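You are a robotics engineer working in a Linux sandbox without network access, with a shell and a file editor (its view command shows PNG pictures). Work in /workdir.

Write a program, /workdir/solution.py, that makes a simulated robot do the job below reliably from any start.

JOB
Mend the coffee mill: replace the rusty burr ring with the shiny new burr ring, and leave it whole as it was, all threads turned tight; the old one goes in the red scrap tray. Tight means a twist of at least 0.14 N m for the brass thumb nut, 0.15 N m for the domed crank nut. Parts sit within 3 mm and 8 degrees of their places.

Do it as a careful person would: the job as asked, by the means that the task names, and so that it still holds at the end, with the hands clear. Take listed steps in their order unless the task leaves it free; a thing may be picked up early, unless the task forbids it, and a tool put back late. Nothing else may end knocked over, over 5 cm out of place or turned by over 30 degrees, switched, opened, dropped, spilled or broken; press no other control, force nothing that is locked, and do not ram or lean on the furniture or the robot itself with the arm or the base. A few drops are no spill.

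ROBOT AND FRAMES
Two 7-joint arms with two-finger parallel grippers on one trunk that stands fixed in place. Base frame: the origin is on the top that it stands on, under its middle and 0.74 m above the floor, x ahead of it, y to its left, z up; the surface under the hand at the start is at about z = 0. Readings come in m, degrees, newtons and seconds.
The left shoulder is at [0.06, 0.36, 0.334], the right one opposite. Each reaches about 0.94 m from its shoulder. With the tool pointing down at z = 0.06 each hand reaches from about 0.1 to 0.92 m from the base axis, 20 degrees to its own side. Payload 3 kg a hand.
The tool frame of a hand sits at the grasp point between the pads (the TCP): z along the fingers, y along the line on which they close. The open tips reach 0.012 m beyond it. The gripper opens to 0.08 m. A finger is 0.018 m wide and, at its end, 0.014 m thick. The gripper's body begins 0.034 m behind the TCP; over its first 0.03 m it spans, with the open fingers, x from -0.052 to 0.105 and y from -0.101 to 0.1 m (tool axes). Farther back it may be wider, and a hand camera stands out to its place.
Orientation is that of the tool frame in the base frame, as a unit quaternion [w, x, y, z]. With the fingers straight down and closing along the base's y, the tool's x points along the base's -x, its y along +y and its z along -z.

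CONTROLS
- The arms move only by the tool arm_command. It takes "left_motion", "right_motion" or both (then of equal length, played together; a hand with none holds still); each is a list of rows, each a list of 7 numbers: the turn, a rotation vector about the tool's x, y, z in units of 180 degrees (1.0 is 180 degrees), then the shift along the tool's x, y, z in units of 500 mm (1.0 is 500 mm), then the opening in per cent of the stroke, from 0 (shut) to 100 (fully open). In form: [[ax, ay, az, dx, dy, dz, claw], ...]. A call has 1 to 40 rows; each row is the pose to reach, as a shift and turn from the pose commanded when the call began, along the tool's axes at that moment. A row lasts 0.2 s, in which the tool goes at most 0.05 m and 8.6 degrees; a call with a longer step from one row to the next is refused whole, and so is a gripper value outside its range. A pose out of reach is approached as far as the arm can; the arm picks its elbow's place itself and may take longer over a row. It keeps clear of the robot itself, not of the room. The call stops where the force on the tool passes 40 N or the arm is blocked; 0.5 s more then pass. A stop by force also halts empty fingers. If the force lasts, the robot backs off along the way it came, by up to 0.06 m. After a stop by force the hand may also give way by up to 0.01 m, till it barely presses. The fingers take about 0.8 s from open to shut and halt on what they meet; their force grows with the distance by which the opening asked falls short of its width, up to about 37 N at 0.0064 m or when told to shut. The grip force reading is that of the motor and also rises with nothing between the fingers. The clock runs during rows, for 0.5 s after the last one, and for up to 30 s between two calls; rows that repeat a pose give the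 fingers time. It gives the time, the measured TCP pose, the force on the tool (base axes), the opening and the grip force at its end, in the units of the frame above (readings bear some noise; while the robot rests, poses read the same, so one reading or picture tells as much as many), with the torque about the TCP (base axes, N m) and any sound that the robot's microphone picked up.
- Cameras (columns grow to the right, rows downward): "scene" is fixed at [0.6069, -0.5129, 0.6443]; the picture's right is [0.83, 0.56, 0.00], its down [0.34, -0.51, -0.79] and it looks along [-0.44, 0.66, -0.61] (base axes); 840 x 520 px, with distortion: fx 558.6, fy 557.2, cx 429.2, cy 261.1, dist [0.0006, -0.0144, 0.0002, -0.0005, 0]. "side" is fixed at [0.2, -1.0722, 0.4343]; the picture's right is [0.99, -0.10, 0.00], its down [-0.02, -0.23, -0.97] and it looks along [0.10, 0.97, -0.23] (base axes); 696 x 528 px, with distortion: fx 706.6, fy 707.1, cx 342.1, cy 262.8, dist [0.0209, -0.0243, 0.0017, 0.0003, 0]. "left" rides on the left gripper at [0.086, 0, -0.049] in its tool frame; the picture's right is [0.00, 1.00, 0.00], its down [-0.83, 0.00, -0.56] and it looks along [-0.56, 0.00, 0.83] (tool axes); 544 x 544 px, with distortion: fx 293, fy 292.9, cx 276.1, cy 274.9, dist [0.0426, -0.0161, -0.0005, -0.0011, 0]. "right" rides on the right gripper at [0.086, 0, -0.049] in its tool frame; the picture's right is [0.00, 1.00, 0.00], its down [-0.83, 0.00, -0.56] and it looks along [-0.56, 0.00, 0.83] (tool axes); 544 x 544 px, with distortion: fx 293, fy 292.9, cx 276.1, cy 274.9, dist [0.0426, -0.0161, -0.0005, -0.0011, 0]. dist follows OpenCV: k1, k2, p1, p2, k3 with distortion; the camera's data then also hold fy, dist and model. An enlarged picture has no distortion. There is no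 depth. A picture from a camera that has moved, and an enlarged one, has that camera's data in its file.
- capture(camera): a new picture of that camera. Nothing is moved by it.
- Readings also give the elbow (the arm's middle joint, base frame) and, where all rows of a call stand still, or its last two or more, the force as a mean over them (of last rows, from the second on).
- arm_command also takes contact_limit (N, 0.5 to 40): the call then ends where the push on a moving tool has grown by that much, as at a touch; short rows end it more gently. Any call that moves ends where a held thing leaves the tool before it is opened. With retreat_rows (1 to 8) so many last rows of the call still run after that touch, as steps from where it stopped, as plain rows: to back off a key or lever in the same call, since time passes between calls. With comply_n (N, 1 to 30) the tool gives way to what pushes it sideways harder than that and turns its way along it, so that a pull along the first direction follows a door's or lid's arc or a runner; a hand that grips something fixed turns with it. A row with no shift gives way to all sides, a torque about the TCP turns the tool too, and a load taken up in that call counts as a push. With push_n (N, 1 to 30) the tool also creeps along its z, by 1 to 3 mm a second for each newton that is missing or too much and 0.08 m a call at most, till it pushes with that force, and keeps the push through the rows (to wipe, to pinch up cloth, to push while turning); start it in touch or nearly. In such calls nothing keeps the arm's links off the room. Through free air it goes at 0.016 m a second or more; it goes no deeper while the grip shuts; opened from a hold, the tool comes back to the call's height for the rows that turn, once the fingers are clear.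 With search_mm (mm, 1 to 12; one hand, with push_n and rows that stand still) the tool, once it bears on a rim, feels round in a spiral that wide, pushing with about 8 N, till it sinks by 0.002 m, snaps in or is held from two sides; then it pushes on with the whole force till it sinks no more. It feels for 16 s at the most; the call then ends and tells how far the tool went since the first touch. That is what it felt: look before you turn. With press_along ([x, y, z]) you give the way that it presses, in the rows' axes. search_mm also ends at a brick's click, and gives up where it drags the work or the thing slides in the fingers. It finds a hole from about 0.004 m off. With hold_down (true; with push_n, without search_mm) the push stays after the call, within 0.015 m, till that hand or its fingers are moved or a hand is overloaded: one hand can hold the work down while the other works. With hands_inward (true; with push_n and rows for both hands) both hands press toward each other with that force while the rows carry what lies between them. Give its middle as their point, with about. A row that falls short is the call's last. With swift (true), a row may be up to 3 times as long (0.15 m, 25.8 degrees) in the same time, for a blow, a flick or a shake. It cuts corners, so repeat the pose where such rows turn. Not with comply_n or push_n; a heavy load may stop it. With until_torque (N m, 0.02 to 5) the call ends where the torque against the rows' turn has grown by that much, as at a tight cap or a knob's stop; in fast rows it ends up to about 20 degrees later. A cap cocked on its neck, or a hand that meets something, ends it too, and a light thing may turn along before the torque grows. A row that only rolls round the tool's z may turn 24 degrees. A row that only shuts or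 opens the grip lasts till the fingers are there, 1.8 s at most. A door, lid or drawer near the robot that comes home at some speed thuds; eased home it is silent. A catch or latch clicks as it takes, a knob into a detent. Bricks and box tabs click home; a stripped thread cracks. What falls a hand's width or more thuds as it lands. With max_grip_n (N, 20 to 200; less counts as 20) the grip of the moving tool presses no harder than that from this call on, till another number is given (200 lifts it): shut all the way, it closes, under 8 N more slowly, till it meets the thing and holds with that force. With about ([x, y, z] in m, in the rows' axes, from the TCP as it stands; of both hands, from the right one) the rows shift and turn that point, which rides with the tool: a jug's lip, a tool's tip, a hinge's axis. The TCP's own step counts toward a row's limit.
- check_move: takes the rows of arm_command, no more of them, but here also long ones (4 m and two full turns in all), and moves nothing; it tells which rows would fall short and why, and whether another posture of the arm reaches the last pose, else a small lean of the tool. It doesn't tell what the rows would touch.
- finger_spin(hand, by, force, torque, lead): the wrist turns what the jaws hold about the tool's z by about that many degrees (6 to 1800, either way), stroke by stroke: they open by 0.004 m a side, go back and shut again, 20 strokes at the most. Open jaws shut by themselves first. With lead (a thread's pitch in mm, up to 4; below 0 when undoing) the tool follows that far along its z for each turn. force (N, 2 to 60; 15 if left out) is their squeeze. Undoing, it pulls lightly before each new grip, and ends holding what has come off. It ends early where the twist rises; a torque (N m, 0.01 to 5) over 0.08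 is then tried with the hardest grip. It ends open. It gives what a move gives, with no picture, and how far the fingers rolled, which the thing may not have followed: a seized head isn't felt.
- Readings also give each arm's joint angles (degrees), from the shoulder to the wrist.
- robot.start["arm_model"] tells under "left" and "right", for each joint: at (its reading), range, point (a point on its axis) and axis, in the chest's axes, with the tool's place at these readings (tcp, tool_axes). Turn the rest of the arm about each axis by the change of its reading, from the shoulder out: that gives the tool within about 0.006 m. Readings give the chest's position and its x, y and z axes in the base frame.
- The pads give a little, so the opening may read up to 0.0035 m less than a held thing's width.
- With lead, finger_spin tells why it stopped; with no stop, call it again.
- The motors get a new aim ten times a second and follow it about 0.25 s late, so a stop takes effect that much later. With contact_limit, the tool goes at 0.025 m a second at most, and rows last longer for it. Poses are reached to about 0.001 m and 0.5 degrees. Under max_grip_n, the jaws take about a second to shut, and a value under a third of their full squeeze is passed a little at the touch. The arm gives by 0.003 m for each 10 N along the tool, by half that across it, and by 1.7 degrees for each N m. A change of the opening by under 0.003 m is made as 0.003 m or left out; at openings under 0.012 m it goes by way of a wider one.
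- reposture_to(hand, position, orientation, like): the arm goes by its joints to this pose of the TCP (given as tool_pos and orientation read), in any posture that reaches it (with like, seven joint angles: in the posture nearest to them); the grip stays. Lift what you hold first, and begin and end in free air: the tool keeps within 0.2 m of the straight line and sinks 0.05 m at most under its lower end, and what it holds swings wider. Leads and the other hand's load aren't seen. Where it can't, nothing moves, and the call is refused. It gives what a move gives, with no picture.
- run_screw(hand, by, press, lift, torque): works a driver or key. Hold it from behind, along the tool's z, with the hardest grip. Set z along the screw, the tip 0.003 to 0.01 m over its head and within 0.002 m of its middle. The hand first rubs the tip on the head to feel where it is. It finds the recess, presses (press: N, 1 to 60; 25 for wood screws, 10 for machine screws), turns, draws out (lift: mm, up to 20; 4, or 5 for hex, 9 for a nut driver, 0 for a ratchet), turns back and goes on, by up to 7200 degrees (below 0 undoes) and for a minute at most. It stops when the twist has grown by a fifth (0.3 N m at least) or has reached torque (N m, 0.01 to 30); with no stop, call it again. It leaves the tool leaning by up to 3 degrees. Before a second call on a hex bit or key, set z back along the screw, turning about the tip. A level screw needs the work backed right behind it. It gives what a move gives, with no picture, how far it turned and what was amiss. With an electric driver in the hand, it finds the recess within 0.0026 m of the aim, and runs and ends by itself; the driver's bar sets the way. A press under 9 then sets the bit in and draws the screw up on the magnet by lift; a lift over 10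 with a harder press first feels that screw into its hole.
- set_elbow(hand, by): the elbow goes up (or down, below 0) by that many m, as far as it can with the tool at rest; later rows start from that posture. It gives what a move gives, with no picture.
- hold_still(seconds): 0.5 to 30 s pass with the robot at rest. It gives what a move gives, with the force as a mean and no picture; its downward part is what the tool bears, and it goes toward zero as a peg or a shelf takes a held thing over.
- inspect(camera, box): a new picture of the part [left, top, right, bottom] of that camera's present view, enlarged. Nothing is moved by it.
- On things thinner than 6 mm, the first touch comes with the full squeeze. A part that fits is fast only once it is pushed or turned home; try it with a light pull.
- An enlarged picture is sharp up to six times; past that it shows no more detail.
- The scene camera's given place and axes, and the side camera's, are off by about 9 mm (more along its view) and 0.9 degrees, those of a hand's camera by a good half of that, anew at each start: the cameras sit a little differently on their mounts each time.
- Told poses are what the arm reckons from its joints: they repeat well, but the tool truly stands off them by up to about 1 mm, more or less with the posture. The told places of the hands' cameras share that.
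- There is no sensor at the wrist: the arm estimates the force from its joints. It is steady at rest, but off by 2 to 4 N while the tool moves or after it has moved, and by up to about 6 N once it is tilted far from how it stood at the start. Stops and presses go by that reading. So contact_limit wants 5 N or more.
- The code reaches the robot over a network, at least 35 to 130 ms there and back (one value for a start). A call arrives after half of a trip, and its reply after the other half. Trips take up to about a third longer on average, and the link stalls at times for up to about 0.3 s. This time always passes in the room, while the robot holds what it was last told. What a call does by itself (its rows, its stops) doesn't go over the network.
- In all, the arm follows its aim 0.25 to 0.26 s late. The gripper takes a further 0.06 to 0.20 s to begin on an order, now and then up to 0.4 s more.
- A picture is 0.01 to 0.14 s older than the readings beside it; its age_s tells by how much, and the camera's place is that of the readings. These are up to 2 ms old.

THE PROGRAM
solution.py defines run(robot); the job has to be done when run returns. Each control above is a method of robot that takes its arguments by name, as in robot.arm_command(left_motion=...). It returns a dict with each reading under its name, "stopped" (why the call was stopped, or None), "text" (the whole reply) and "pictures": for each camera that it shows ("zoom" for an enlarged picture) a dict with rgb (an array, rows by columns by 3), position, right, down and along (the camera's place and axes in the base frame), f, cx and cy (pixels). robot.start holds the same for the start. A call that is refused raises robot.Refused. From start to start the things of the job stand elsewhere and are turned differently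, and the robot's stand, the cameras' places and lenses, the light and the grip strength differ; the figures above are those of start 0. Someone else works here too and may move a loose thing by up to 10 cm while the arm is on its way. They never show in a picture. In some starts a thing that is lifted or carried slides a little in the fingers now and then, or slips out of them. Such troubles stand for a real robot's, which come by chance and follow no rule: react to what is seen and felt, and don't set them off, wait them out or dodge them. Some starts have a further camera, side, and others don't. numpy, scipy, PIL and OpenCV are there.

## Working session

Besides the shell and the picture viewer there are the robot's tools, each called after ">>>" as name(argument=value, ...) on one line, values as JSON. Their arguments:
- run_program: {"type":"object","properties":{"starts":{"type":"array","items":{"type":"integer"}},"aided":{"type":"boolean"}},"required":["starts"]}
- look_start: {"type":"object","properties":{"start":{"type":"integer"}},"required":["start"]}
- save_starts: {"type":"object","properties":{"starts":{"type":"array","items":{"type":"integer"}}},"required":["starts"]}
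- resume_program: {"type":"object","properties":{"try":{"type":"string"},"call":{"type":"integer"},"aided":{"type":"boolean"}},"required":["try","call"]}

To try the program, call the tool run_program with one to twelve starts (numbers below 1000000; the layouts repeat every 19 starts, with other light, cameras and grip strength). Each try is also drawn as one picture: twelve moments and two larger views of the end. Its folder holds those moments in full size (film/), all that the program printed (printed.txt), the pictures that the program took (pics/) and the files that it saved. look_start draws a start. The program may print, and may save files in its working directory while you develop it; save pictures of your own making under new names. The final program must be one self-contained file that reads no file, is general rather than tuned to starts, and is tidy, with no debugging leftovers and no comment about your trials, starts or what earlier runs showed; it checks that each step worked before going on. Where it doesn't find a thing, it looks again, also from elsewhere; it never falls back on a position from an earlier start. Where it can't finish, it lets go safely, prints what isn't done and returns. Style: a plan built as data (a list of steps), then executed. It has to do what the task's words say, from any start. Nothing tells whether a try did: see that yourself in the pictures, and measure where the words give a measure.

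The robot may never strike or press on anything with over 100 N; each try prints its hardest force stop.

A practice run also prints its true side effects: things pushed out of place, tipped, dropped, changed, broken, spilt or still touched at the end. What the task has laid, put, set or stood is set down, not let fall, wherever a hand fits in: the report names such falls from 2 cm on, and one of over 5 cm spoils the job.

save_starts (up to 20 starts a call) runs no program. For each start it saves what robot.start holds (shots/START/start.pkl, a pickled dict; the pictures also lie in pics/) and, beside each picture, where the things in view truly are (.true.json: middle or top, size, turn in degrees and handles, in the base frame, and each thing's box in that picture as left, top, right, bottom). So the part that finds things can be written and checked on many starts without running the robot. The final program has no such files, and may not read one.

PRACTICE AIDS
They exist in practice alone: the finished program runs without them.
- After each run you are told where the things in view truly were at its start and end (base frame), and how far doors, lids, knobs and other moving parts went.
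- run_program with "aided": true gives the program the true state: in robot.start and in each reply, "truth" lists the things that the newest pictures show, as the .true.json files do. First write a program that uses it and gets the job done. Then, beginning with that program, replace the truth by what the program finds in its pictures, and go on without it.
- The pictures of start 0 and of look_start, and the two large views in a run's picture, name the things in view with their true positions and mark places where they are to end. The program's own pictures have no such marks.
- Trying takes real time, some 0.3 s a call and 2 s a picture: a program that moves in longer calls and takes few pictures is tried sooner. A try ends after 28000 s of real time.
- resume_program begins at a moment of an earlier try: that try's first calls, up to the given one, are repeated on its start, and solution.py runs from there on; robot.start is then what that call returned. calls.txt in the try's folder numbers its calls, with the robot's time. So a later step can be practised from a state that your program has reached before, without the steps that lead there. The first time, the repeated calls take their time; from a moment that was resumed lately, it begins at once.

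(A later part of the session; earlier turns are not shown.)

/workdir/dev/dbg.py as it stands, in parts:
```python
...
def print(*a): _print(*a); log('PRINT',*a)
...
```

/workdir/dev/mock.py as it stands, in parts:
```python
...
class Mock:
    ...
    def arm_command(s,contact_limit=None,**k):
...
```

```bash
cd /workdir; paste <(grep "^X" runs/032_start0/log.txt | cut -c3-60| expand -t 60) <(grep "^X" runs/032_start2/log.txt| cut -c3-60) <(grep "^X" runs/032_start7/log.txt| cut -c3-60) | sed 's/(box //g; s/ crank /,/g; s/)//g' | column -t -s$'\t'; cat /tmp/mock1.txt | cut -c1-200
```

```text
2 sim 836s cpu 12s pics 77 swings 30 [(1.14, 'scrap rusty burr ring'), (1.23, 'fit new burr ring'), (1.66, 'fit hopper')] (0.036, 'take hopper')
8 sim 872s cpu 20s pics 82 swings 32 [(0.09, 'fit new burr ring'), (1.21, 'scrap rusty burr ring'), (1.3, 'fit hopper')] (0.033, 'take hopper')
9 sim 904s cpu 19s pics 89 swings 34 [(1.17, 'fit new burr ring'), (1.17, 'fit new burr ring'), (1.19, 'fit new burr ring')] (0.034, 'take hopper')
     OUT OF REACH [0.136 0.149 0.26 ] 118 [[ -18.    4.  100.  131.   -5.   50. -193.]]
FAIL 10 fit hopper the right arm was stopped: out of reach
10 sim 491s cpu 8s pics 46 swings 22 [(1.11, 'scrap rusty burr ring'), (1.14, 'take second thumb nut'), (1.39, 'fit hopper')] (0.034, 'take hopper')
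13 sim 872s cpu 20s pics 82 swings 32 [(0.39, 'fit new burr ring'), (1.06, 'fit new burr ring'), (1.51, 'fit hopper')] (0.033, 'fit hopper')
FAIL 14 fit new burr ring the hand finds no way there
14 sim 437s cpu 5s pics 37 swings 18 [(1.34, 'take second thumb nut'), (1.47, 'scrap rusty burr ring'), (1.54, 'scrap rusty burr ring')] (0.031, 'take crank')
16 sim 837s cpu 9s pics 77 swings 30 [(1.16, 'scrap rusty burr ring'), (1.42, 'fit hopper'), (1.56, 'fit new burr ring')] (0.033, 'take hopper')
18 sim 873s cpu 13s pics 82 swings 32 [(0.93, 'fit new burr ring'), (1.13, 'scrap rusty burr ring'), (1.27, 'fit hopper')] (0.028, 'screw first thumb nut')bash: column: command not found
```

```bash
cd /workdir; paste -d'|' <(grep "^X" runs/032_start0/log.txt | cut -c3-60) <(grep "^X" runs/032_start2/log.txt| cut -c3-60) <(grep "^X" runs/032_start7/log.txt| cut -c3-60) | sed 's/(box -[0-9]* crank /c/g; s/)//g; s/ rise /,/g; s/ dT / /g; s/|/ | /g'
```

```text
domed nut initial 0 c0 | domed nut initial 0 c0 | domed nut initial 0 c0
loosened 46 c1 | loosened 46 c1 | loosened 46 c1
20 17.6 20 -2 c-1 -0.06,0.10 | 20 19.7 20 -2 c-1 0.03,0.12 | 20 18.8 20 -2 c-2 0.02,-0.08
20 19.6 8 -37 c-4 -0.06,-0.15 | 20 17.9 8 -34 c-4 0.09,0.14 | 20 18.2 8 -31 c-4 0.11,0.08
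20 17.7 4 -39 c-6 0.07,0.12 | 20 19.5 4 -41 c-7 0.05,0.12 | 20 18.9 4 -33 c-6 -0.01,-0.14
20 17.2 20 -45 c-8 0.26,0.24 | 20 19.2 20 -48 c-9 0.13,0.05 | 20 17.3 20 -37 c-7 0.02,-0.03
loosened 1 c-7 | loosened -2 c-8 | loosened 9 c-6
200 37.3 20 -45 c-9 0.16,0.17 | 200 33.8 20 -46 c-9 0.13,0.13 | 200 40.1 20 -36 c-8 0.07,0.08
200 37.1 8 -64 c-10 0.12,0.29 | 200 34.1 8 -64 c-10 0.19,0.02 | 200 40.1 8 -61 c-10 0.33,0.39
200 36.8 4 -65 c-10 0.11,0.11 | 200 33.9 4 -65 c-10 0.09,0.05 | 200 39.6 4 -62 c-10 0.07,-0.01
200 36.9 20 -70 c-9 0.42,0.00 | 200 33.5 20 -69 c-9 0.09,0.09 | 200 40.2 20 -65 c-9 0.19,0.01
loosened -30 c-7 | loosened -52 c-8 | loosened -21 c-8
26 22.8 20 -54 c-8 0.16,0.29 | 26 23.5 20 -60 c-8 0.20,0.25 | 26 24.3 20 -48 c-9 0.10,-0.02
26 22.9 8 -55 c-9 0.00,-0.15 | 26 22.4 8 -60 c-9 0.29,0.09 | 26 25.4 8 -50 c-9 0.09,0.04
26 23.1 4 -56 c-9 0.14,0.08 | 26 22.8 4 -61 c-8 0.01,0.23 | 26 24.0 4 -51 c-9 0.18,-0.02
26 23.3 20 -59 c-9 0.17,0.03 | 26 22.0 20 -63 c-8 0.12,0.04 | 26 24.5 20 -52 c-9 0.18,0.13
first thumb nut initial 1 c25 | first thumb nut initial 0 c30 | first thumb nut initial 0 c-132
loosened 46 c24 | loosened 47 c30 | loosened 46 c-132
20 17.5 20 0 c24 0.06,-0.09 | 20 18.9 20 0 c30 0.04,0.15 | 20 18.1 20 2 c-132 0.01,-0.02
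20 18.5 8 -12 c24 0.15,0.14 | 20 18.4 8 -13 c30 0.20,0.24 | 20 19.3 8 -12 c-132 0.11,0.04
20 17.5 4 -12 c24 -0.04,0.18 | 20 18.1 4 -13 c30 -0.03,0.02 | 20 17.0 4 -12 c-132 -0.09,-0.12
20 17.6 20 -13 c24 -0.04,-0.24 | 20 17.7 20 -14 c30 0.22,0.17 | 20 18.1 20 -13 c-132 0.09,-0.03
loosened 30 c24 | loosened 29 c30 | loosened 30 c-132
200 37.4 20 -15 c24 0.23,0.39 | 200 33.8 20 -15 c30 0.29,0.40 | 200 40.1 20 -16 c-132 0.20,0.18
200 37.5 8 -23 c24 -0.09,-0.01 | 200 33.6 8 -22 c30 0.00,-0.04 | 200 40.5 8 -24 c-132 -0.05,-0.04
200 37.1 4 -24 c24 0.17,0.00 | 200 33.9 4 -23 c30 0.16,0.06 | 200 39.7 4 -25 c-132 0.20,0.16
200 37.5 20 -24 c24 0.04,0.00 | 200 34.1 20 -23 c30 0.06,-0.02 | 200 40.1 20 -25 c-132 0.03,0.08
loosened -4 c24 | loosened -3 c30 | loosened -4 c-132
26 22.2 20 -15 c24 0.13,0.10 | 26 23.4 20 -17 c30 0.18,0.20 | 26 22.7 20 -15 c-132 0.16,0.33
26 21.1 8 -15 c24 0.20,0.07 | 26 22.4 8 -17 c30 0.10,0.03 | 26 21.9 8 -15 c-132 0.11,0.15
26 21.0 4 -16 c24 0.06,-0.14 | 26 22.8 4 -17 c30 0.09,0.01 | 26 22.2 4 -15 c-132 0.03,0.16
26 20.8 20 -16 c24 0.15,0.10 | 26 22.1 20 -18 c30 0.10,0.15 | 26 21.9 20 -16 c-132 0.14,0.06
```

```bash
cd /workdir; sed -n '/=seen_in_fingers  crank \[ 1.  -0.  -0.9/,$p' runs/030_start1/log.txt | grep -v "^    #" | grep -o "crank\[[^]]*\][^]]*\]\|dome\[[^]]*\][^]]*\]\|=twist.*\|=lower.*\|=confirm.*\|STEP.*\|PRINT.*" | uniq | tail -62 | tr '\n' ';' | sed 's/\[(\[//g; s/)\]//g' | fold -w 220
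```

```text
=lower  False err [-0.2 -0.2  2.3] F[-3.3 -9.4  7. ] crank;crank0.227, 0.168, 0.163], 66.0, 7;crank0.227, 0.167, 0.164], 66.0, 7;crank0.228, 0.169, 0.163], 67.0, 7;=lower  False err [0.1 0.8 2.3] F[-6.3 -7.8  4.9] crank;
crank0.228, 0.17, 0.164], 67.0, 7;crank0.228, 0.169, 0.164], 67.0, 7;crank0.227, 0.169, 0.163], 67.0, 7;crank0.229, 0.17, 0.163], 66.0, 7;=lower  False err [0.8 1.4 2.1] F[-3.7 -7.8  4.5] crank;crank0.229, 0.171, 0.164],
 66.0, 7;crank0.228, 0.169, 0.165], 66.0, 7;crank0.227, 0.169, 0.163], 66.0, 7;=lower  True err [ 0.6 -0.3  1.2] F[-1.9 -4.9 -2.8] crank;crank0.223, 0.17, 0.165], 72.0, 4;crank0.226, 0.167, 0.163], 67.0, 5;=confirm crank
 [ 0.4 -0.1  3. ][-0.5  1.8 -0.1] ([669], 0.76);STEP refit domed nut call 669 t1204.7;dome0.364, 0.052, 0.039], 58.0, 0;dome0.364, 0.051, 0.256], 58.0, 0;dome0.364, 0.052, 0.376], 58.0, 0;dome0.211, 0.13, 0.376], -128.0,
 0;dome0.21, 0.13, 0.257], -128.0, 0;dome0.211, 0.13, 0.377], -128.0, 0;dome0.211, 0.13, 0.376], 112.0, 0;dome0.212, 0.129, 0.256], 112.0, 0;dome0.211, 0.129, 0.256], 53.0, 0;dome0.211, 0.129, 0.256], 52.0, 0;dome0.211, 
0.129, 0.188], 52.0, 0;dome0.21, 0.129, 0.177], 52.0, 0;=lower  True err [-0.4  0.1  0.3] F[-1.2  0.   1.7] domed nut;dome0.21, 0.129, 0.176], 79.0, 0;dome0.21, 0.129, 0.175], 104.0, 0;dome0.21, 0.129, 0.174], 128.0, 0;d
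ome0.21, 0.129, 0.173], 154.0, 0;crank0.226, 0.167, 0.164], 67.0, 4;dome0.21, 0.129, 0.172], 179.0, 0;crank0.226, 0.167, 0.165], 67.0, 2;dome0.21, 0.129, 0.171], -155.0, 0;crank0.226, 0.167, 0.165], 66.0, 1;dome0.21, 0.1
29, 0.171], 156.0, 0;crank0.227, 0.167, 0.165], 66.0, 1;=twist domed nut 48 -> -0.010;crank0.227, 0.166, 0.165], 66.0, 1;dome0.21, 0.129, 0.171], 109.0, 0;=twist domed nut 48 -> 0.010;crank0.227, 0.166, 0.166], 65.0, 0;d
ome0.21, 0.129, 0.171], 61.0, 0;=twist domed nut 48 -> 0.015;crank0.228, 0.165, 0.166], 63.0, 0;dome0.21, 0.129, 0.171], 14.0, 0;=twist domed nut 48 -> 0.035;crank0.23, 0.165, 0.165], 62.0, 0;dome0.21, 0.129, 0.17], -19.
0, 0;crank0.23, 0.165, 0.165], 61.0, 0;dome0.21, 0.129, 0.17], -20.0, 0;=twist domed nut 48 -> 0.165;crank0.231, 0.164, 0.165], 60.0, 0;dome0.21, 0.129, 0.17], -26.0, 0;=twist domed nut 24 -> 0.187;=confirm domed nut [-0
.3 -0.2  0.9][ 0.3 -0.3  0. ] ([725], 0.87);PRINT The mill is mended.;
```

```bash
cd /workdir; grep -B2 -m1 "lower  False.*first thumb" runs/030_start1/log.txt | cut -c1-120; grep -B3 -m1 "lower  False.*hopper" runs/030_start1/log.txt | cut -c1-120;  grep -B3 -m1 "lower  False.*crank" runs/030_start1/log.txt | cut -c1-120; cat > solution.py <<'E'
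def run(robot):
    def show(r):
        ex=' | '.join(l for l in r['text'].split('\n') if not l.startswith(('left_','right_','chest','head','stops so far'))).split('joints allow')[0]
        print(r['right_tool_pos'],r['right_ft_force'],r['stopped'],ex[:400],[k for k in r if not k.startswith(('left','right','chest'))])
        print('  ',[(t['name'][:8],t.get('centre'),t['yaw'],t.get('tilt')) for t in r.get('truth',[]) if t['name'][:5] in('coffe','brass','coppe','mill ')])
    show(robot.hold_still(seconds=0.5))
    for i in range(2):
        show(robot.arm_command(right_motion=[[0,0,0,0,0,0,0]]*3,push_n=8,search_mm=3))
E
```

```text
    #371 t663.6 arm5 p[0.2371, 0.0665, 0.1245] F[0.0, 1.0, 0.3] Tz-0.04 w0.0208 J[58, 8, 10, 145, -3, 27, -90] stopped i
        T thumb[([0.238, 0.066, 0.114], 119.0, 2), ([0.459, -0.056, 0.008], 18.0, 0)]
  =lower  False err [0.2 0.3 4.8] F[0.  1.  0.3] first thumb nut
        T hopper[([0.21, 0.129, 0.141], -67.0, 0)]
    #314 t597.4 arm14 p[0.2108, 0.1274, 0.1534] F[-1.0, -0.2, -4.3] Tz0.0 w0.0638 J[-6, 52, 81, 130, -64, 60, -178] stop
        T hopper[([0.21, 0.128, 0.127], -67.0, 1)]
  =lower  False err [-0.  -0.7  8.9] F[-1.  -0.2 -4.3] hopper
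        T crank[([0.227, 0.168, 0.19], 66.0, 1)]
    #571 t1085.4 arm16 p[0.2111, 0.1295, 0.1856] F[1.2, -0.4, -1.4] Tz-0.03 w0.0195 J[63, 7, 10, 134, -2, 39, -173] stop
        T crank[([0.227, 0.168, 0.187], 67.0, 5)]
  =lower  False err [-0.2  0.1 24.1] F[ 1.2 -0.4 -1.4] crank
```

>>> resume_program(try="030_start1", call=314, aided=true)

```text
start 1: the program ran to its end; ended at 607 s after 3 calls; force stops 0; side effects: cm hopper is still touched; picture: runs/033_start1/film.png
truly, at the start (base frame, m): coffee mill box middle [0.21, 0.128, 0.087], turned -113.0 degrees; grounds drawer middle [0.195, 0.134, 0.031], turned -113.0 degrees; shiny new burr ring middle [0.19, -0.068, 0.011], turned -121.0 degrees; copper hopper middle [0.21, 0.128, 0.118], turned -68.0 degrees; mill crank middle [0.194, 0.091, 0.166], turned -113.0 degrees; brass thumb nut middle [0.235, 0.065, 0.103], turned -113.0 degrees; brass thumb nut middle [0.184, 0.191, 0.103], turned -113.0 degrees; domed crank nut middle [0.21, 0.128, 0.171], turned -113.0 degrees; scrap top [0.334, -0.085, 0.004], turned 10.0 degrees; leaflet middle [0.653, 0.033, 0.133], turned -90.0 degrees
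truly, at the end (base frame, m): coffee mill box middle [0.21, 0.128, 0.087], turned -113.0 degrees; grounds drawer middle [0.195, 0.134, 0.031], turned -113.0 degrees; shiny new burr ring middle [0.21, 0.128, 0.093], turned 67.0 degrees; copper hopper middle [0.21, 0.127, 0.119], turned -68.0 degrees; mill crank middle [0.448, 0.135, 0.019], turned -90.0 degrees; brass thumb nut middle [0.447, 0.016, 0.008], turned 20.0 degrees; brass thumb nut middle [0.459, -0.056, 0.008], turned 18.0 degrees; domed crank nut middle [0.364, 0.052, 0.01], turned 58.0 degrees; scrap top [0.334, -0.085, 0.004], turned 10.0 degrees; red scrap tray middle [0.334, -0.085, 0.011], turned 10.0 degrees; leaflet middle [0.653, 0.033, 0.133], turned -90.0 degrees
[0.2108, 0.1274, 0.1532] [-1.1, -0.3, -4.3] None time: 598.5 ['stopped', 'text', 'time', 'truth', 'pictures']
   [('coffee m', [0.21, 0.128, 0.087], -113.0, 0), ('copper h', [0.21, 0.128, 0.127], -67.0, 1), ('mill cra', [0.448, 0.135, 0.019], -90.0, 0), ('brass th', [0.447, 0.016, 0.008], 20.0, 0), ('brass th', [0.459, -0.056, 0.008], 18.0, 0)]
[0.2107, 0.1271, 0.1438] [-0.8, -0.3, -3.2] stopped in row 3 (right hand): it sank and bears again, or is held from two sides; the commanded pose is now the measured one time: 601.1 | right  ['stopped', 'text', 'time', 'the right tool went since the first touch', 'stopped in row 3 (right hand)', 'truth', 'pictures']
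   [('coffee m', [0.21, 0.128, 0.087], -113.0, 0), ('copper h', [0.21, 0.128, 0.118], -67.0, 0), ('mill cra', [0.448, 0.135, 0.019], -90.0, 0), ('brass th', [0.447, 0.016, 0.008], 20.0, 0), ('brass th', [0.459, -0.056, 0.008], 18.0, 0)]
[0.2109, 0.1261, 0.1442] [-2.5, 2.5, -3.6] stopped in row 3 (right hand): it sank and bears again, or is held from two sides; the commanded pose is now the measured one time: 606.7 | right  ['stopped', 'text', 'time', 'the right tool went since the first touch', 'stopped in row 3 (right hand)', 'truth', 'pictures']
   [('coffee m', [0.21, 0.128, 0.087], -113.0, 0), ('copper h', [0.21, 0.127, 0.119], -68.0, 0), ('mill cra', [0.448, 0.135, 0.019], -90.0, 0), ('brass th', [0.447, 0.016, 0.008], 20.0, 0), ('brass th', [0.459, -0.056, 0.008], 18.0, 0)]
```

>>> resume_program(try="030_start1", call=371, aided=true)

```text
start 1: the program ran to its end; ended at 675 s after 3 calls; force stops 0; side effects: cm nut0 is still touched; picture: runs/034_start1/film.png
truly, at the start (base frame, m): coffee mill box middle [0.21, 0.128, 0.087], turned -113.0 degrees; grounds drawer middle [0.195, 0.134, 0.031], turned -113.0 degrees; shiny new burr ring middle [0.19, -0.068, 0.011], turned -121.0 degrees; copper hopper middle [0.21, 0.128, 0.118], turned -68.0 degrees; mill crank middle [0.194, 0.091, 0.166], turned -113.0 degrees; brass thumb nut middle [0.235, 0.065, 0.103], turned -113.0 degrees; brass thumb nut middle [0.184, 0.191, 0.103], turned -113.0 degrees; domed crank nut middle [0.21, 0.128, 0.171], turned -113.0 degrees; scrap top [0.334, -0.085, 0.004], turned 10.0 degrees; leaflet middle [0.653, 0.033, 0.133], turned -90.0 degrees
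truly, at the end (base frame, m): coffee mill box middle [0.211, 0.126, 0.087], turned -112.0 degrees; grounds drawer middle [0.197, 0.132, 0.031], turned -112.0 degrees; shiny new burr ring middle [0.211, 0.126, 0.093], turned 69.0 degrees; copper hopper middle [0.211, 0.126, 0.118], turned -67.0 degrees; mill crank middle [0.448, 0.135, 0.019], turned -90.0 degrees; brass thumb nut middle [0.238, 0.064, 0.109], turned 116.0 degrees; brass thumb nut middle [0.459, -0.056, 0.008], turned 18.0 degrees; domed crank nut middle [0.364, 0.052, 0.01], turned 58.0 degrees; rusty burr ring middle [0.334, -0.084, 0.015], turned -90.0 degrees; scrap top [0.334, -0.085, 0.004], turned 10.0 degrees; red scrap tray middle [0.334, -0.085, 0.011], turned 10.0 degrees; leaflet middle [0.653, 0.033, 0.133], turned -90.0 degrees
[0.2366, 0.0655, 0.1194] [0.3, 1.4, -0.1] None time: 663.8 ['stopped', 'text', 'time', 'truth', 'pictures']
   [('coffee m', [0.21, 0.128, 0.087], -112.0, 0), ('copper h', [0.21, 0.128, 0.118], -67.0, 0), ('mill cra', [0.448, 0.135, 0.019], -90.0, 0), ('brass th', [0.237, 0.065, 0.109], 117.0, 0), ('brass th', [0.459, -0.056, 0.008], 18.0, 0)]
[0.2373, 0.0643, 0.1191] [1.6, -3.6, 0.3] stopped in row 3 (right hand): it sank and bears again, or is held from two sides; the commanded pose is now the measured one time: 669.2 | right  ['stopped', 'text', 'time', 'the right tool went since the first touch', 'stopped in row 3 (right hand)', 'truth', 'pictures']
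   [('coffee m', [0.211, 0.126, 0.087], -111.0, 0), ('copper h', [0.21, 0.127, 0.118], -67.0, 0), ('mill cra', [0.448, 0.135, 0.019], -90.0, 0), ('brass th', [0.238, 0.064, 0.109], 116.0, 0), ('brass th', [0.459, -0.056, 0.008], 18.0, 0)]
[0.2375, 0.0639, 0.1193] [0.6, -1.7, 1.1] stopped in row 3 (right hand): it sank and bears again, or is held from two sides; the commanded pose is now the measured one time: 674.5 | right  ['stopped', 'text', 'time', 'the right tool went since the first touch', 'stopped in row 3 (right hand)', 'truth', 'pictures']
   [('coffee m', [0.211, 0.126, 0.087], -112.0, 0), ('copper h', [0.211, 0.126, 0.118], -67.0, 0), ('mill cra', [0.448, 0.135, 0.019], -90.0, 0), ('brass th', [0.238, 0.064, 0.109], 116.0, 0), ('brass th', [0.459, -0.056, 0.008], 18.0, 0)]
```

```bash
cd /workdir; ls; ls dev; wc -l dev/a*.py; cat dev/mk.sh; cat dev/a1_frames.py dev/a2_shapes.py
```

```text
__pycache__
dev
pics
runs
shots
solution.py
start0
a1_frames.py
a2_shapes.py
a3_sight.py
a4_search.py
a5_reach.py
a6_arm.py
a7_things.py
a8_worker.py
a9_mender.py
ana.py
dbg.py
lib0.py
mk.sh
mkx.sh
mock.py
mont.py
p1_geom.py
p2_arm.py
slides.py
tw.py
vlib.py
x_lib.py
x_s3.py
  105 dev/a1_frames.py
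  134 dev/a2_shapes.py
  104 dev/a3_sight.py
   90 dev/a4_search.py
  154 dev/a5_reach.py
   92 dev/a6_arm.py
   67 dev/a7_things.py
  184 dev/a8_worker.py
  364 dev/a9_mender.py
   36 dev/ana.py
 1330 total
#!/bin/bash
cd /workdir; cat dev/a[0-9]*_*.py > /tmp/final.py
if [ "$1" = final ]; then cp /tmp/final.py solution.py; else cat /tmp/final.py dev/dbg.py $1 > solution.py; fi; python3 -m py_compile solution.py; wc -l solution.py
"""Mend the coffee mill: strip it, swap the burr ring, build it up again and tighten the nuts."""
from collections import namedtuple
from itertools import product

import cv2
import numpy as np
from scipy.spatial import ConvexHull
from scipy.spatial.transform import Rotation

# ---------------------------------------------------------------- frames

UP = np.array([0.0, 0.0, 1.0])
FINGERS_DOWN = np.diag([-1.0, 1.0, -1.0])


def vec(x, y, z=0.0):
    return np.array([x, y, z], float)


def turn(axis, degrees):
    return Rotation.from_euler(axis, degrees, degrees=True).as_matrix()


def heading(degrees):
    return vec(np.cos(np.radians(degrees)), np.sin(np.radians(degrees)))


def bearing(v):
    return np.degrees(np.arctan2(v[1], v[0]))


def wrap(degrees, period=360.0):
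    return (degrees + period / 2) % period - period / 2


def unit(v):
    return v / np.maximum(np.linalg.norm(v, axis=-1, keepdims=True), 1e-12)


def level_gap(a, b):
    return float(np.hypot(a[0] - b[0], a[1] - b[1]))


def rotvec(R):
    return Rotation.from_matrix(R).as_rotvec()


class Pose:
    """A rigid frame: origin p and axes R."""

    def __init__(self, p, R=np.eye(3)):
        self.p, self.R = np.array(p, float), np.array(R, float)

    def __matmul__(self, other):
        return Pose(self.p + self.R @ other.p, self.R @ other.R)

    def inv(self):
        return Pose(-self.R.T @ self.p, self.R.T)

    def out(self, points):
        return np.asarray(points, float) @ self.R.T + self.p

    def into(self, points):
        return (np.asarray(points, float) - self.p) @ self.R

    def shifted(self, by):
        return Pose(self.p + by, self.R)

    def raised(self, dz):
        return self.shifted(dz * UP)

    def at_height(self, z):
        return self.raised(z - self.p[2])

    def spun(self, degrees):
        """Turned about the vertical through its own origin."""
        return Pose(self.p, turn('z', degrees) @ self.R)

    def nudged(self, twist):
        """Shifted and turned (a rotation vector) along its own axes."""
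        return self @ Pose(twist[:3], Rotation.from_rotvec(twist[3:]).as_matrix())

    def toward(self, other, share):
        step = Rotation.from_rotvec(share * rotvec(self.R.T @ other.R)).as_matrix()
        return Pose(self.p + share * (other.p - self.p), self.R @ step)

    def angle_to(self, other):
        return float(np.degrees(np.linalg.norm(rotvec(self.R.T @ other.R))))

    @property
    def yaw(self):
        return bearing(self.R[:, 0])

    @property
    def tilt(self):
        return float(np.degrees(np.arccos(np.clip(self.R[2, 2], -1, 1))))


def standing(p, yaw=0.0):
    return Pose(p, turn('z', yaw))


def tool(p, yaw, tilt=0.0):
    """Fingers down, the camera looking toward yaw; a positive tilt swings the camera up over the TCP."""
    return Pose(p, turn('z', yaw) @ FINGERS_DOWN @ turn('y', tilt))


# ---------------------------------------------------------------- shapes of the things

class Shape:
    """Convex pieces (corners, planes) and the edges that a picture can show (two ends, two face normals)."""

    def __init__(self, pieces=(), edges=()):
        self.pieces, self.edges = list(pieces), np.reshape(edges, (-1, 4, 3))

    def __add__(self, other):
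        return Shape(self.pieces + other.pieces, np.concatenate([self.edges, other.edges]))

    def placed(self, pose):
        pieces = []
        for corners, planes in self.pieces:
            normals = planes[:, :3] @ pose.R.T
            pieces.append((pose.out(corners), np.c_[normals, planes[:, 3] - normals @ pose.p]))
        return Shape(pieces, np.concatenate([pose.out(self.edges[:, :2]), self.edges[:, 2:] @ pose.R.T], 1))

    def at(self, x, y, z=0.0):
        return self.placed(Pose((x, y, z)))

    def plain(self):
        """The same bulk, with no edges to match."""
        return Shape(self.pieces)

    @property
    def corners(self):
        return np.concatenate([corners for corners, _ in self.pieces])

    def distance(self, points):
        """A lower bound of the distance from each point."""
        nearest = np.full(points.shape[:-1], np.inf)
        for corners, planes in self.pieces:
            gap = np.linalg.norm(points - np.clip(points, corners.min(0), corners.max(0)), axis=-1)
            near = gap < 0.14
            beyond = (points[near] @ planes[:, :3].T + planes[:, 3]).max(-1)
            gap[near] = np.where(beyond < 0, beyond, np.maximum(beyond, gap[near]))
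            nearest = np.minimum(nearest, gap)
        return nearest

    def hides(self, points, eye):
        hidden = np.zeros(len(points), bool)
        for _, planes in self.pieces:
            near = points @ planes[:, :3].T + planes[:, 3] + 2e-4
            rise = planes[:, :3] @ eye + planes[:, 3] - near
            crossing = -near / np.where(np.abs(rise) < 1e-9, 1e-9, rise)
            enters = np.where(rise < 0, crossing, 0).max(1, initial=0)
            hidden |= enters < np.where(rise >= 0, crossing, 1).min(1, initial=1)
        return hidden


def solid(corners):
    hull = ConvexHull(corners)
    normals = hull.equations[:, :3]
    edges = [[*hull.points[np.delete(hull.simplices[face], k)], normals[face], normals[other]]
             for face in range(len(normals)) for k, other in enumerate(hull.neighbors[face])
             if other > face and normals[face] @ normals[other] < 0.99999]
    return Shape([(hull.points[hull.vertices], np.unique(hull.equations.round(7), axis=0))], edges)


def layer(outline, z):
    return np.c_[outline, np.full(len(outline), z)]


def prism(outline, low, high):
    return solid(np.r_[layer(outline, low), layer(outline, high)])


def disc(radius, sides=32):
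    return np.array([radius * heading(360 * i / sides)[:2] for i in range(sides)])


def oblong(length, width):
    return np.array([(1, 1), (-1, 1), (-1, -1), (1, -1)]) * [length / 2, width / 2]


def lathe(*profile, sides=32):
    """A convex body of revolution from (radius, height) pairs."""
    return solid(np.concatenate([layer(disc(radius, sides), z) for radius, z in profile]))


def rod(a, b, radius):
    ends = Rotation.align_vectors([b - a], [UP])[0].apply(layer(disc(radius, 10), 0))
    return solid(np.r_[a + ends, b + ends])


def mark(outline, z):
    """The rim of a hole or hollow in a level face."""
    points = layer(outline, z)
    return Shape(edges=[[a, b, UP, -UP] for a, b in zip(points, np.roll(points, -1, 0))])


def mirrored(quarter):
    quarter = np.array(quarter)
    half = np.r_[quarter, quarter[::-1] * [-1, 1]]
    return np.r_[half, -half]


STUD_REACH, STUD_BEARING, PLATE_TOP = 0.068, 45.0, 0.090
STUDS = [STUD_REACH * heading(STUD_BEARING + half_turn) for half_turn in (0, 180)]
KNOB_REACH = 0.079

RING_OUTLINE = mirrored([(0.0228, 0.0), (0.0197, 0.0114), (0.0131, 0.018)])
RING = prism(RING_OUTLINE, 0, 0.022) + mark(disc(0.0138), 0.022)
THUMB_NUT = lathe((0.007, 0), (0.007, 0.005)) + lathe((0.0108, 0.004), (0.0108, 0.016)) + mark(disc(0.0033, 16), 0.016)
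DOME_NUT = (lathe((0.0073, 0), (0.0073, 0.006)) + lathe((0.012, 0.0052), (0.012, 0.0139)) +
            lathe((0.011, 0.013), (0.011, 0.017), (0.004, 0.019)) + mark(disc(0.011), 0.017))
CRANK = (lathe((0.01, 0), (0.01, 0.014)) + mark(oblong(0.008, 0.008), 0.014) +
         prism(oblong(KNOB_REACH, 0.012), 0, 0.004).at(KNOB_REACH / 2, 0) +
         lathe((0.008, 0.004), (0.012, 0.02), (0.0115, 0.033), (0.008, 0.037)).at(KNOB_REACH, 0))
HOPPER = (prism(mirrored([(0.0788, 0.0088), (0.0768, 0.0108)]), 0, 0.005) + lathe((0.0294, 0.004), (0.0294, 0.016)) +
          lathe((0.028, 0.016), (0.028, 0.022)).plain() + lathe((0.028, 0.022), (0.031, 0.04), (0.0317, 0.056), sides=48) +
          mark(disc(0.0289, 48), 0.056) + mark(disc(0.01), 0.0567) +
          mark(disc(0.0036, 16), 0.005).at(STUD_REACH, 0) + mark(disc(0.0036, 16), 0.005).at(-STUD_REACH, 0))
BOX = (prism(oblong(0.136, 0.136), 0, 0.008) + prism(oblong(0.116, 0.116), 0, 0.086) +
       prism(oblong(0.128, 0.128), 0.082, PLATE_TOP) + prism(oblong(0.016, 0.02), 0.023, 0.04).at(0, -0.066).plain() +
       lathe((0.005, 0.1), (0.005, 0.147), sides=16) + prism(oblong(0.007, 0.007), 0.146, 0.161) +
       lathe((0.003, 0.16), (0.003, 0.174), sides=16) +
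       sum((lathe((0.003, 0.089), (0.003, 0.108), sides=16).at(*stud) for stud in STUDS), Shape()))
TRAY_FLOOR = 0.004
TRAY = (Shape(edges=prism(mirrored([(0.065, 0.042), (0.0627, 0.0477), (0.057, 0.05)]), 0, 0.022).edges) +
        sum((prism(oblong(0.116, 0.003), 0, 0.022).at(0, side * 0.048) + prism(oblong(0.003, 0.086), 0, 0.022).at(side * 0.063, 0)
             for side in (-1, 1)), Shape()).plain())
LEAFLET = solid([(x, y, z) for x in (-0.21, 0.21) for y, z in ((0, 0), (0.139, 0.265), (0.193, 0))])


def finger_shape(width):
    """Both fingers in the tool frame."""
    pad = prism(oblong(0.018, 0.014), -0.0063, 0.009).at(0, 0.007)
    stem = solid(np.r_[layer(oblong(0.018, 0.012) + [0, 0.01], -0.006), layer(oblong(0.024, 0.024) + [0, 0.032], -0.04)])
    finger = (pad + stem).plain().at(0, width / 2)
    return finger + finger.placed(standing(np.zeros(3), 180))
```

```bash
cd /workdir; cat dev/a3_sight.py dev/a4_search.py
```

```text
# ---------------------------------------------------------------- matching shapes to pictures

LENS_DIP = 34.23
NOMINAL_MOUNT = Pose((0.0861, 0, -0.0497), turn('y', -LENS_DIP) @ turn('z', 90))
MOUNT_PLAY = np.array([0.004, 0.004, 0.007, 0.01, 0.01, 0.01])
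ON_TABLE = np.array([0.02, 0.02, 0, 0, 0, 0.3])


class View:
    """An undistorted picture of the hand camera, with the tool pose and the fingers at that moment."""

    def __init__(self, picture, width, mount):
        self.image = picture['rgb'].astype(np.float32)
        self.f, self.centre = picture['f'], np.array([picture['cx'], picture['cy']])
        axes = Rotation.from_matrix(np.array([picture['right'], picture['down'], picture['along']]).T).as_matrix()
        self.tool = Pose(picture['position'], axes) @ NOMINAL_MOUNT.inv()
        self.fingers, self.mount = finger_shape(width).placed(self.tool), mount
        self.soft = cv2.GaussianBlur(16 * np.sqrt(self.image + 6), (0, 0), 1.0)

    @property
    def camera(self):
        return self.tool @ self.mount

    def pixels(self, points, camera=None):
        local = (camera or self.camera).into(points)
        return self.centre + self.f * local[..., :2] / np.maximum(local[..., 2:], 1e-3)

    def holds(self, pixels, border=3):
        return ((pixels > border) & (pixels < np.array(self.image.shape[1::-1]) - 1 - border)).all(-1)

    def outline(self, shape, others=Shape(), spacing=6.0):
        """Points along the edges of a placed shape that show here, and the directions across them in the picture."""
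        eye = self.camera.p
        a, b, first, second = shape.edges.transpose(1, 0, 2)
        front = [((eye - a) * normal).sum(1) > 0 for normal in (first, second)]
        shown = (front[0] != front[1]) | (front[0] & ((first * second).sum(1) < 0.5))
        a, b = a[shown], b[shown]
        span = self.pixels(b) - self.pixels(a)
        ends = np.cumsum(np.minimum(np.linalg.norm(span, axis=1), 2000) + 1e-9)
        along = np.arange(spacing / 2, ends[-1] if len(ends) else 0, spacing)
        edge = np.searchsorted(ends, along)
        share = (ends[edge] - along) / np.diff(ends, prepend=0)[edge]
        points, across = a[edge] + share[:, None] * (b - a)[edge], unit(span[edge, ::-1] * [1, -1])
        inside = self.holds(self.pixels(points))
        points, across = points[inside], across[inside]
        seen = ~(shape + others + self.fingers).hides(points, eye)
        return points[seen], across[seen]

    def edge_offsets(self, pixels, across, reach):
        """For each pixel: how far across the likeliest edge lies, and how sure (0 to 1) that edge is."""
        steps = np.arange(-np.ceil(reach) - 2, np.ceil(reach) + 3)
        line = pixels[:, None] + steps[:, None] * across[:, None]
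        profile = 0
        for side in (-2, 0, 2):
            at = (line + side * (across[:, ::-1] * [1, -1])[:, None]).astype(np.float32)
            profile = profile + cv2.remap(self.soft, at, None, cv2.INTER_LINEAR, borderMode=cv2.BORDER_REPLICATE) / 3
        slope = np.linalg.norm(profile[:, 2:] - profile[:, :-2], axis=2) / 2
        before, here, after = slope[:, :-2], slope[:, 1:-1], slope[:, 2:]
        sure = np.where((here >= before) & (here > after), here ** 2 / (here ** 2 + 36), 0)
        rows = np.arange(len(pixels))
        best = (sure * here ** 0.3 * np.exp(-0.5 * (steps[2:-2] / (0.7 * reach)) ** 2)).argmax(1)
        before, here, after = before[rows, best], here[rows, best], after[rows, best]
        return steps[2:-2][best] + 0.5 * (after - before) / np.maximum(2 * here - before - after, 1e-6), sure[rows, best]


def match(views, shape, pose, freedom, reach, others=Shape(), mount_play=np.zeros(6)):
    """Moves a shape (and, given mount_play, the camera on the hand) till its edges lie on those of the pictures.

    freedom is the expected error of the pose along and about its own axes, reach how far off (m) an edge may be at
    first. Gives the pose and the share of the shape's edges that the pictures bear out.
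    """
    spread, mount = np.r_[freedom, mount_play], views[0].mount
    free, state, support = np.flatnonzero(spread), np.zeros(12), 0.0
    for gap in np.r_[np.geomspace(reach, 0.0006, 7), 0.0005, 0.0005]:
        now = pose.nudged(state[:6])
        slopes, misses, weights, borne = [], [], [], []
        for view in views:
            view.mount = mount.nudged(state[6:])
            points, across = view.outline(shape.placed(now), others)
            if not len(points):
                continue
            pixels = view.pixels(points)
            span = max(2.5, gap * view.f / np.median(np.linalg.norm(points - view.camera.p, axis=1)))
            offset, sure = view.edge_offsets(pixels, across, span)
            moved = [view.pixels(pose.nudged(trial[:6]).out(now.into(points)), view.tool @ mount.nudged(trial[6:]))
                     for trial in state + 1e-5 * np.eye(12)[free]]
            slopes.append(((moved - pixels) * across).sum(2).T / 1e-5 / span)
            misses.append(offset / span)
            weights.append(sure)
            borne.extend(sure * (np.abs(offset) < 0.6 * span))
        if len(borne) < 12:
            return now, 0.0
        slopes, misses, weights, step = np.concatenate(slopes), np.concatenate(misses), np.concatenate(weights), np.zeros(len(free))
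        for _ in range(4):
            weighted = slopes.T * weights / (1 + ((misses - slopes @ step) / 0.35) ** 2)
            step = np.linalg.solve(weighted @ slopes + np.diag(spread[free] ** -2.0),
                                   weighted @ misses - state[free] / spread[free] ** 2)
        state[free] += step
        support = float(np.mean(borne))
    for view in views:
        view.mount = mount.nudged(state[6:])
    return pose.nudged(state[:6]), support


# ---------------------------------------------------------------- finding things by their colours

CELL = 0.004
PLAN_X, PLAN_Y = np.arange(-0.14, 0.8, CELL), np.arange(-0.62, 0.62, CELL)
PLAN_GRID = np.stack(np.meshgrid(PLAN_X, PLAN_Y, indexing='ij'), -1)


def ramp(values, low, high):
    return np.clip((values - low) / (high - low), 0, 1)


def colour_maps(view):
    """How much (0 to 1) each pixel of a wide view has each colour, judged against the table top."""
    rgb = cv2.GaussianBlur(view.image, (0, 0), 1.0) + 4
    rgb /= np.median(rgb[60:330, 100:444].reshape(-1, 3), axis=0)
    value, spread = rgb.max(2), np.ptp(rgb, axis=2) + 1e-6
    hue = (rgb[..., 1] - rgb[..., 2]) / spread + 2 * (rgb[..., 0] < 0.9 * value)
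    vivid = ramp(spread / value, 0.18, 0.33)
    bare = (1 - vivid) * ramp(value, 0.35, 0.55)
    red, brass = vivid * ramp(hue, 0.25, 0.15), vivid * ramp(hue, 0.5, 0.6) * ramp(hue, 1.2, 1.0)
    return {'bare': bare, 'filled': 1 - bare, 'dark': ramp(value, 0.8, 0.4), 'red': red, 'brass': brass,
            'brown': vivid * ramp(hue, 0.15, 0.25) * ramp(hue, 0.65, 0.55)}


def covered(view, shape, margin=3):
    """The pixels that a placed shape takes up."""
    mask = np.zeros(view.image.shape[:2], np.uint8)
    for corners, _ in shape.pieces:
        ahead = corners[view.camera.into(corners)[:, 2] > 0.01]
        if len(ahead) > 2:
            cv2.fillConvexPoly(mask, cv2.convexHull(view.pixels(ahead).astype(np.int32)), 1)
    return cv2.dilate(mask, np.ones((2 * margin + 1,) * 2, np.uint8)) > 0


def colour_search(views, probes, period, others=Shape(), count=3):
    """The likeliest places (score up to 1, pose) of a thing, given as (colour, weight, height, outline points) probes."""
    yaws = np.arange(0, period, 3.0) if period else [0.0]
    sights = [(view, colour_maps(view), ~covered(view, others + view.fingers)) for view in views]
    scores = np.ones((len(yaws), len(PLAN_X), len(PLAN_Y)), np.float32)
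    for colour, weight, z, points in probes:
        level, votes = np.dstack([PLAN_GRID, np.full(PLAN_GRID.shape[:2], z)]), 0
        for view, colours, seen in sights:
            votes = votes + cv2.remap(np.dstack([colours[colour] * seen, seen]).astype(np.float32),
                                      view.pixels(level).astype(np.float32), None, cv2.INTER_LINEAR)
        border = int(np.linalg.norm(points, axis=1).max() / CELL) + 2
        agreement = np.pad((votes[..., 0] + 0.02) / (votes[..., 1] + 0.05), border)
        for score, yaw in zip(scores, yaws):
            cells = border + np.rint(points @ turn('z', yaw)[:2, :2].T / CELL).astype(int)
            mean = sum(agreement[i:i + len(PLAN_X), j:j + len(PLAN_Y)] for i, j in cells) / len(cells)
            score *= mean ** (weight / sum(probe[1] for probe in probes))
    found, best = [], cv2.GaussianBlur(scores.max(0), (0, 0), 0.7)
    for _ in range(count):
        i, j = np.unravel_index(best.argmax(), best.shape)
        found.append((float(best[i, j]), standing(vec(*PLAN_GRID[i, j]), yaws[scores[:, i, j].argmax()])))
        best[np.linalg.norm(PLAN_GRID - PLAN_GRID[i, j], axis=2) < 0.035] = 0
    return found


def rim(length, width, step=0.015):
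    """Points along the sides of an oblong."""
    corners = oblong(length, width)
    return np.concatenate([np.linspace(a, b, int(np.linalg.norm(b - a) / step) + 1, endpoint=False)
                           for a, b in zip(corners, np.roll(corners, -1, 0))])


def on_page(colour, weight, up, across):
    """A probe on the leaning page of the leaflet, `up` from its lower edge."""
    return colour, weight, 0.883 * up, np.array([(x, 0.469 * up) for x in across])


BOX_COLOURS = [('filled', 2, PLATE_TOP, rim(0.116, 0.116)), ('filled', 2, 0.008, rim(0.124, 0.124)),
               ('brown', 1, PLATE_TOP, rim(0.1, 0.1)), ('bare', 1, PLATE_TOP, rim(0.144, 0.144))]
TRAY_COLOURS = [('red', 1, 0.022, rim(0.118, 0.088)), ('red', 1, 0.004, rim(0.06, 0.04)), ('bare', 1, 0.022, rim(0.146, 0.116))]
RING_COLOURS = [('dark', 2, 0.018, disc(0.005, 6)), ('bare', 1, 0.022, disc(0.018, 12)), ('bare', 1, 0, disc(0.042, 16))]
RUSTY_RING_COLOURS = [('filled', 1, 0.022, disc(0.018, 12)), ('brown', 1, 0.022, disc(0.018, 12)), ('bare', 1, 0, disc(0.042, 16))]
THUMB_NUT_COLOURS = [('brass', 2, 0.012, disc(0.006, 6)), ('bare', 1, 0, disc(0.028, 12))]
DOME_NUT_COLOURS = [('dark', 2, 0.008, disc(0.01, 8)), ('bare', 1, 0, disc(0.028, 12))]
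CRANK_COLOURS = [('dark', 1, 0.004, np.linspace((0, 0), (0.06, 0), 8)), ('brown', 1, 0.03, disc(0.005, 4) + [KNOB_REACH, 0]),
                 ('bare', 1, 0, rim(0.14, 0.056) + [0.04, 0])]
HOPPER_COLOURS = [('dark', 1, 0.005, np.array([(x, 0) for x in (-0.075, -0.06, -0.045, 0.045, 0.06, 0.075)])),
                  ('filled', 1, 0.04, disc(0.022, 8)), ('bare', 1, 0, rim(0.19, 0.11))]
LEAFLET_COLOURS = [on_page('brown', 2, 0.034, (-0.12, -0.102, -0.084, 0.072, 0.095, 0.118)),
                   on_page('brown', 2, 0.06, (-0.12, -0.102, -0.084, 0.072, 0.095, 0.112)),
                   on_page('bare', 2, 0.04, (-0.19, -0.15, -0.055, 0, 0.048, 0.145, 0.19)),
                   on_page('brown', 1, 0.124, (-0.165, -0.14, -0.064, -0.04)),
                   on_page('bare', 1, 0.124, (-0.195, -0.102, 0, 0.115, 0.155)),
                   on_page('brown', 1, 0.208, (-0.165, -0.14, -0.06, -0.04, 0.02, 0.08, 0.14, 0.165)),
                   on_page('bare', 1, 0.235, (-0.19, -0.102, -0.008, 0.112, 0.195))]
```

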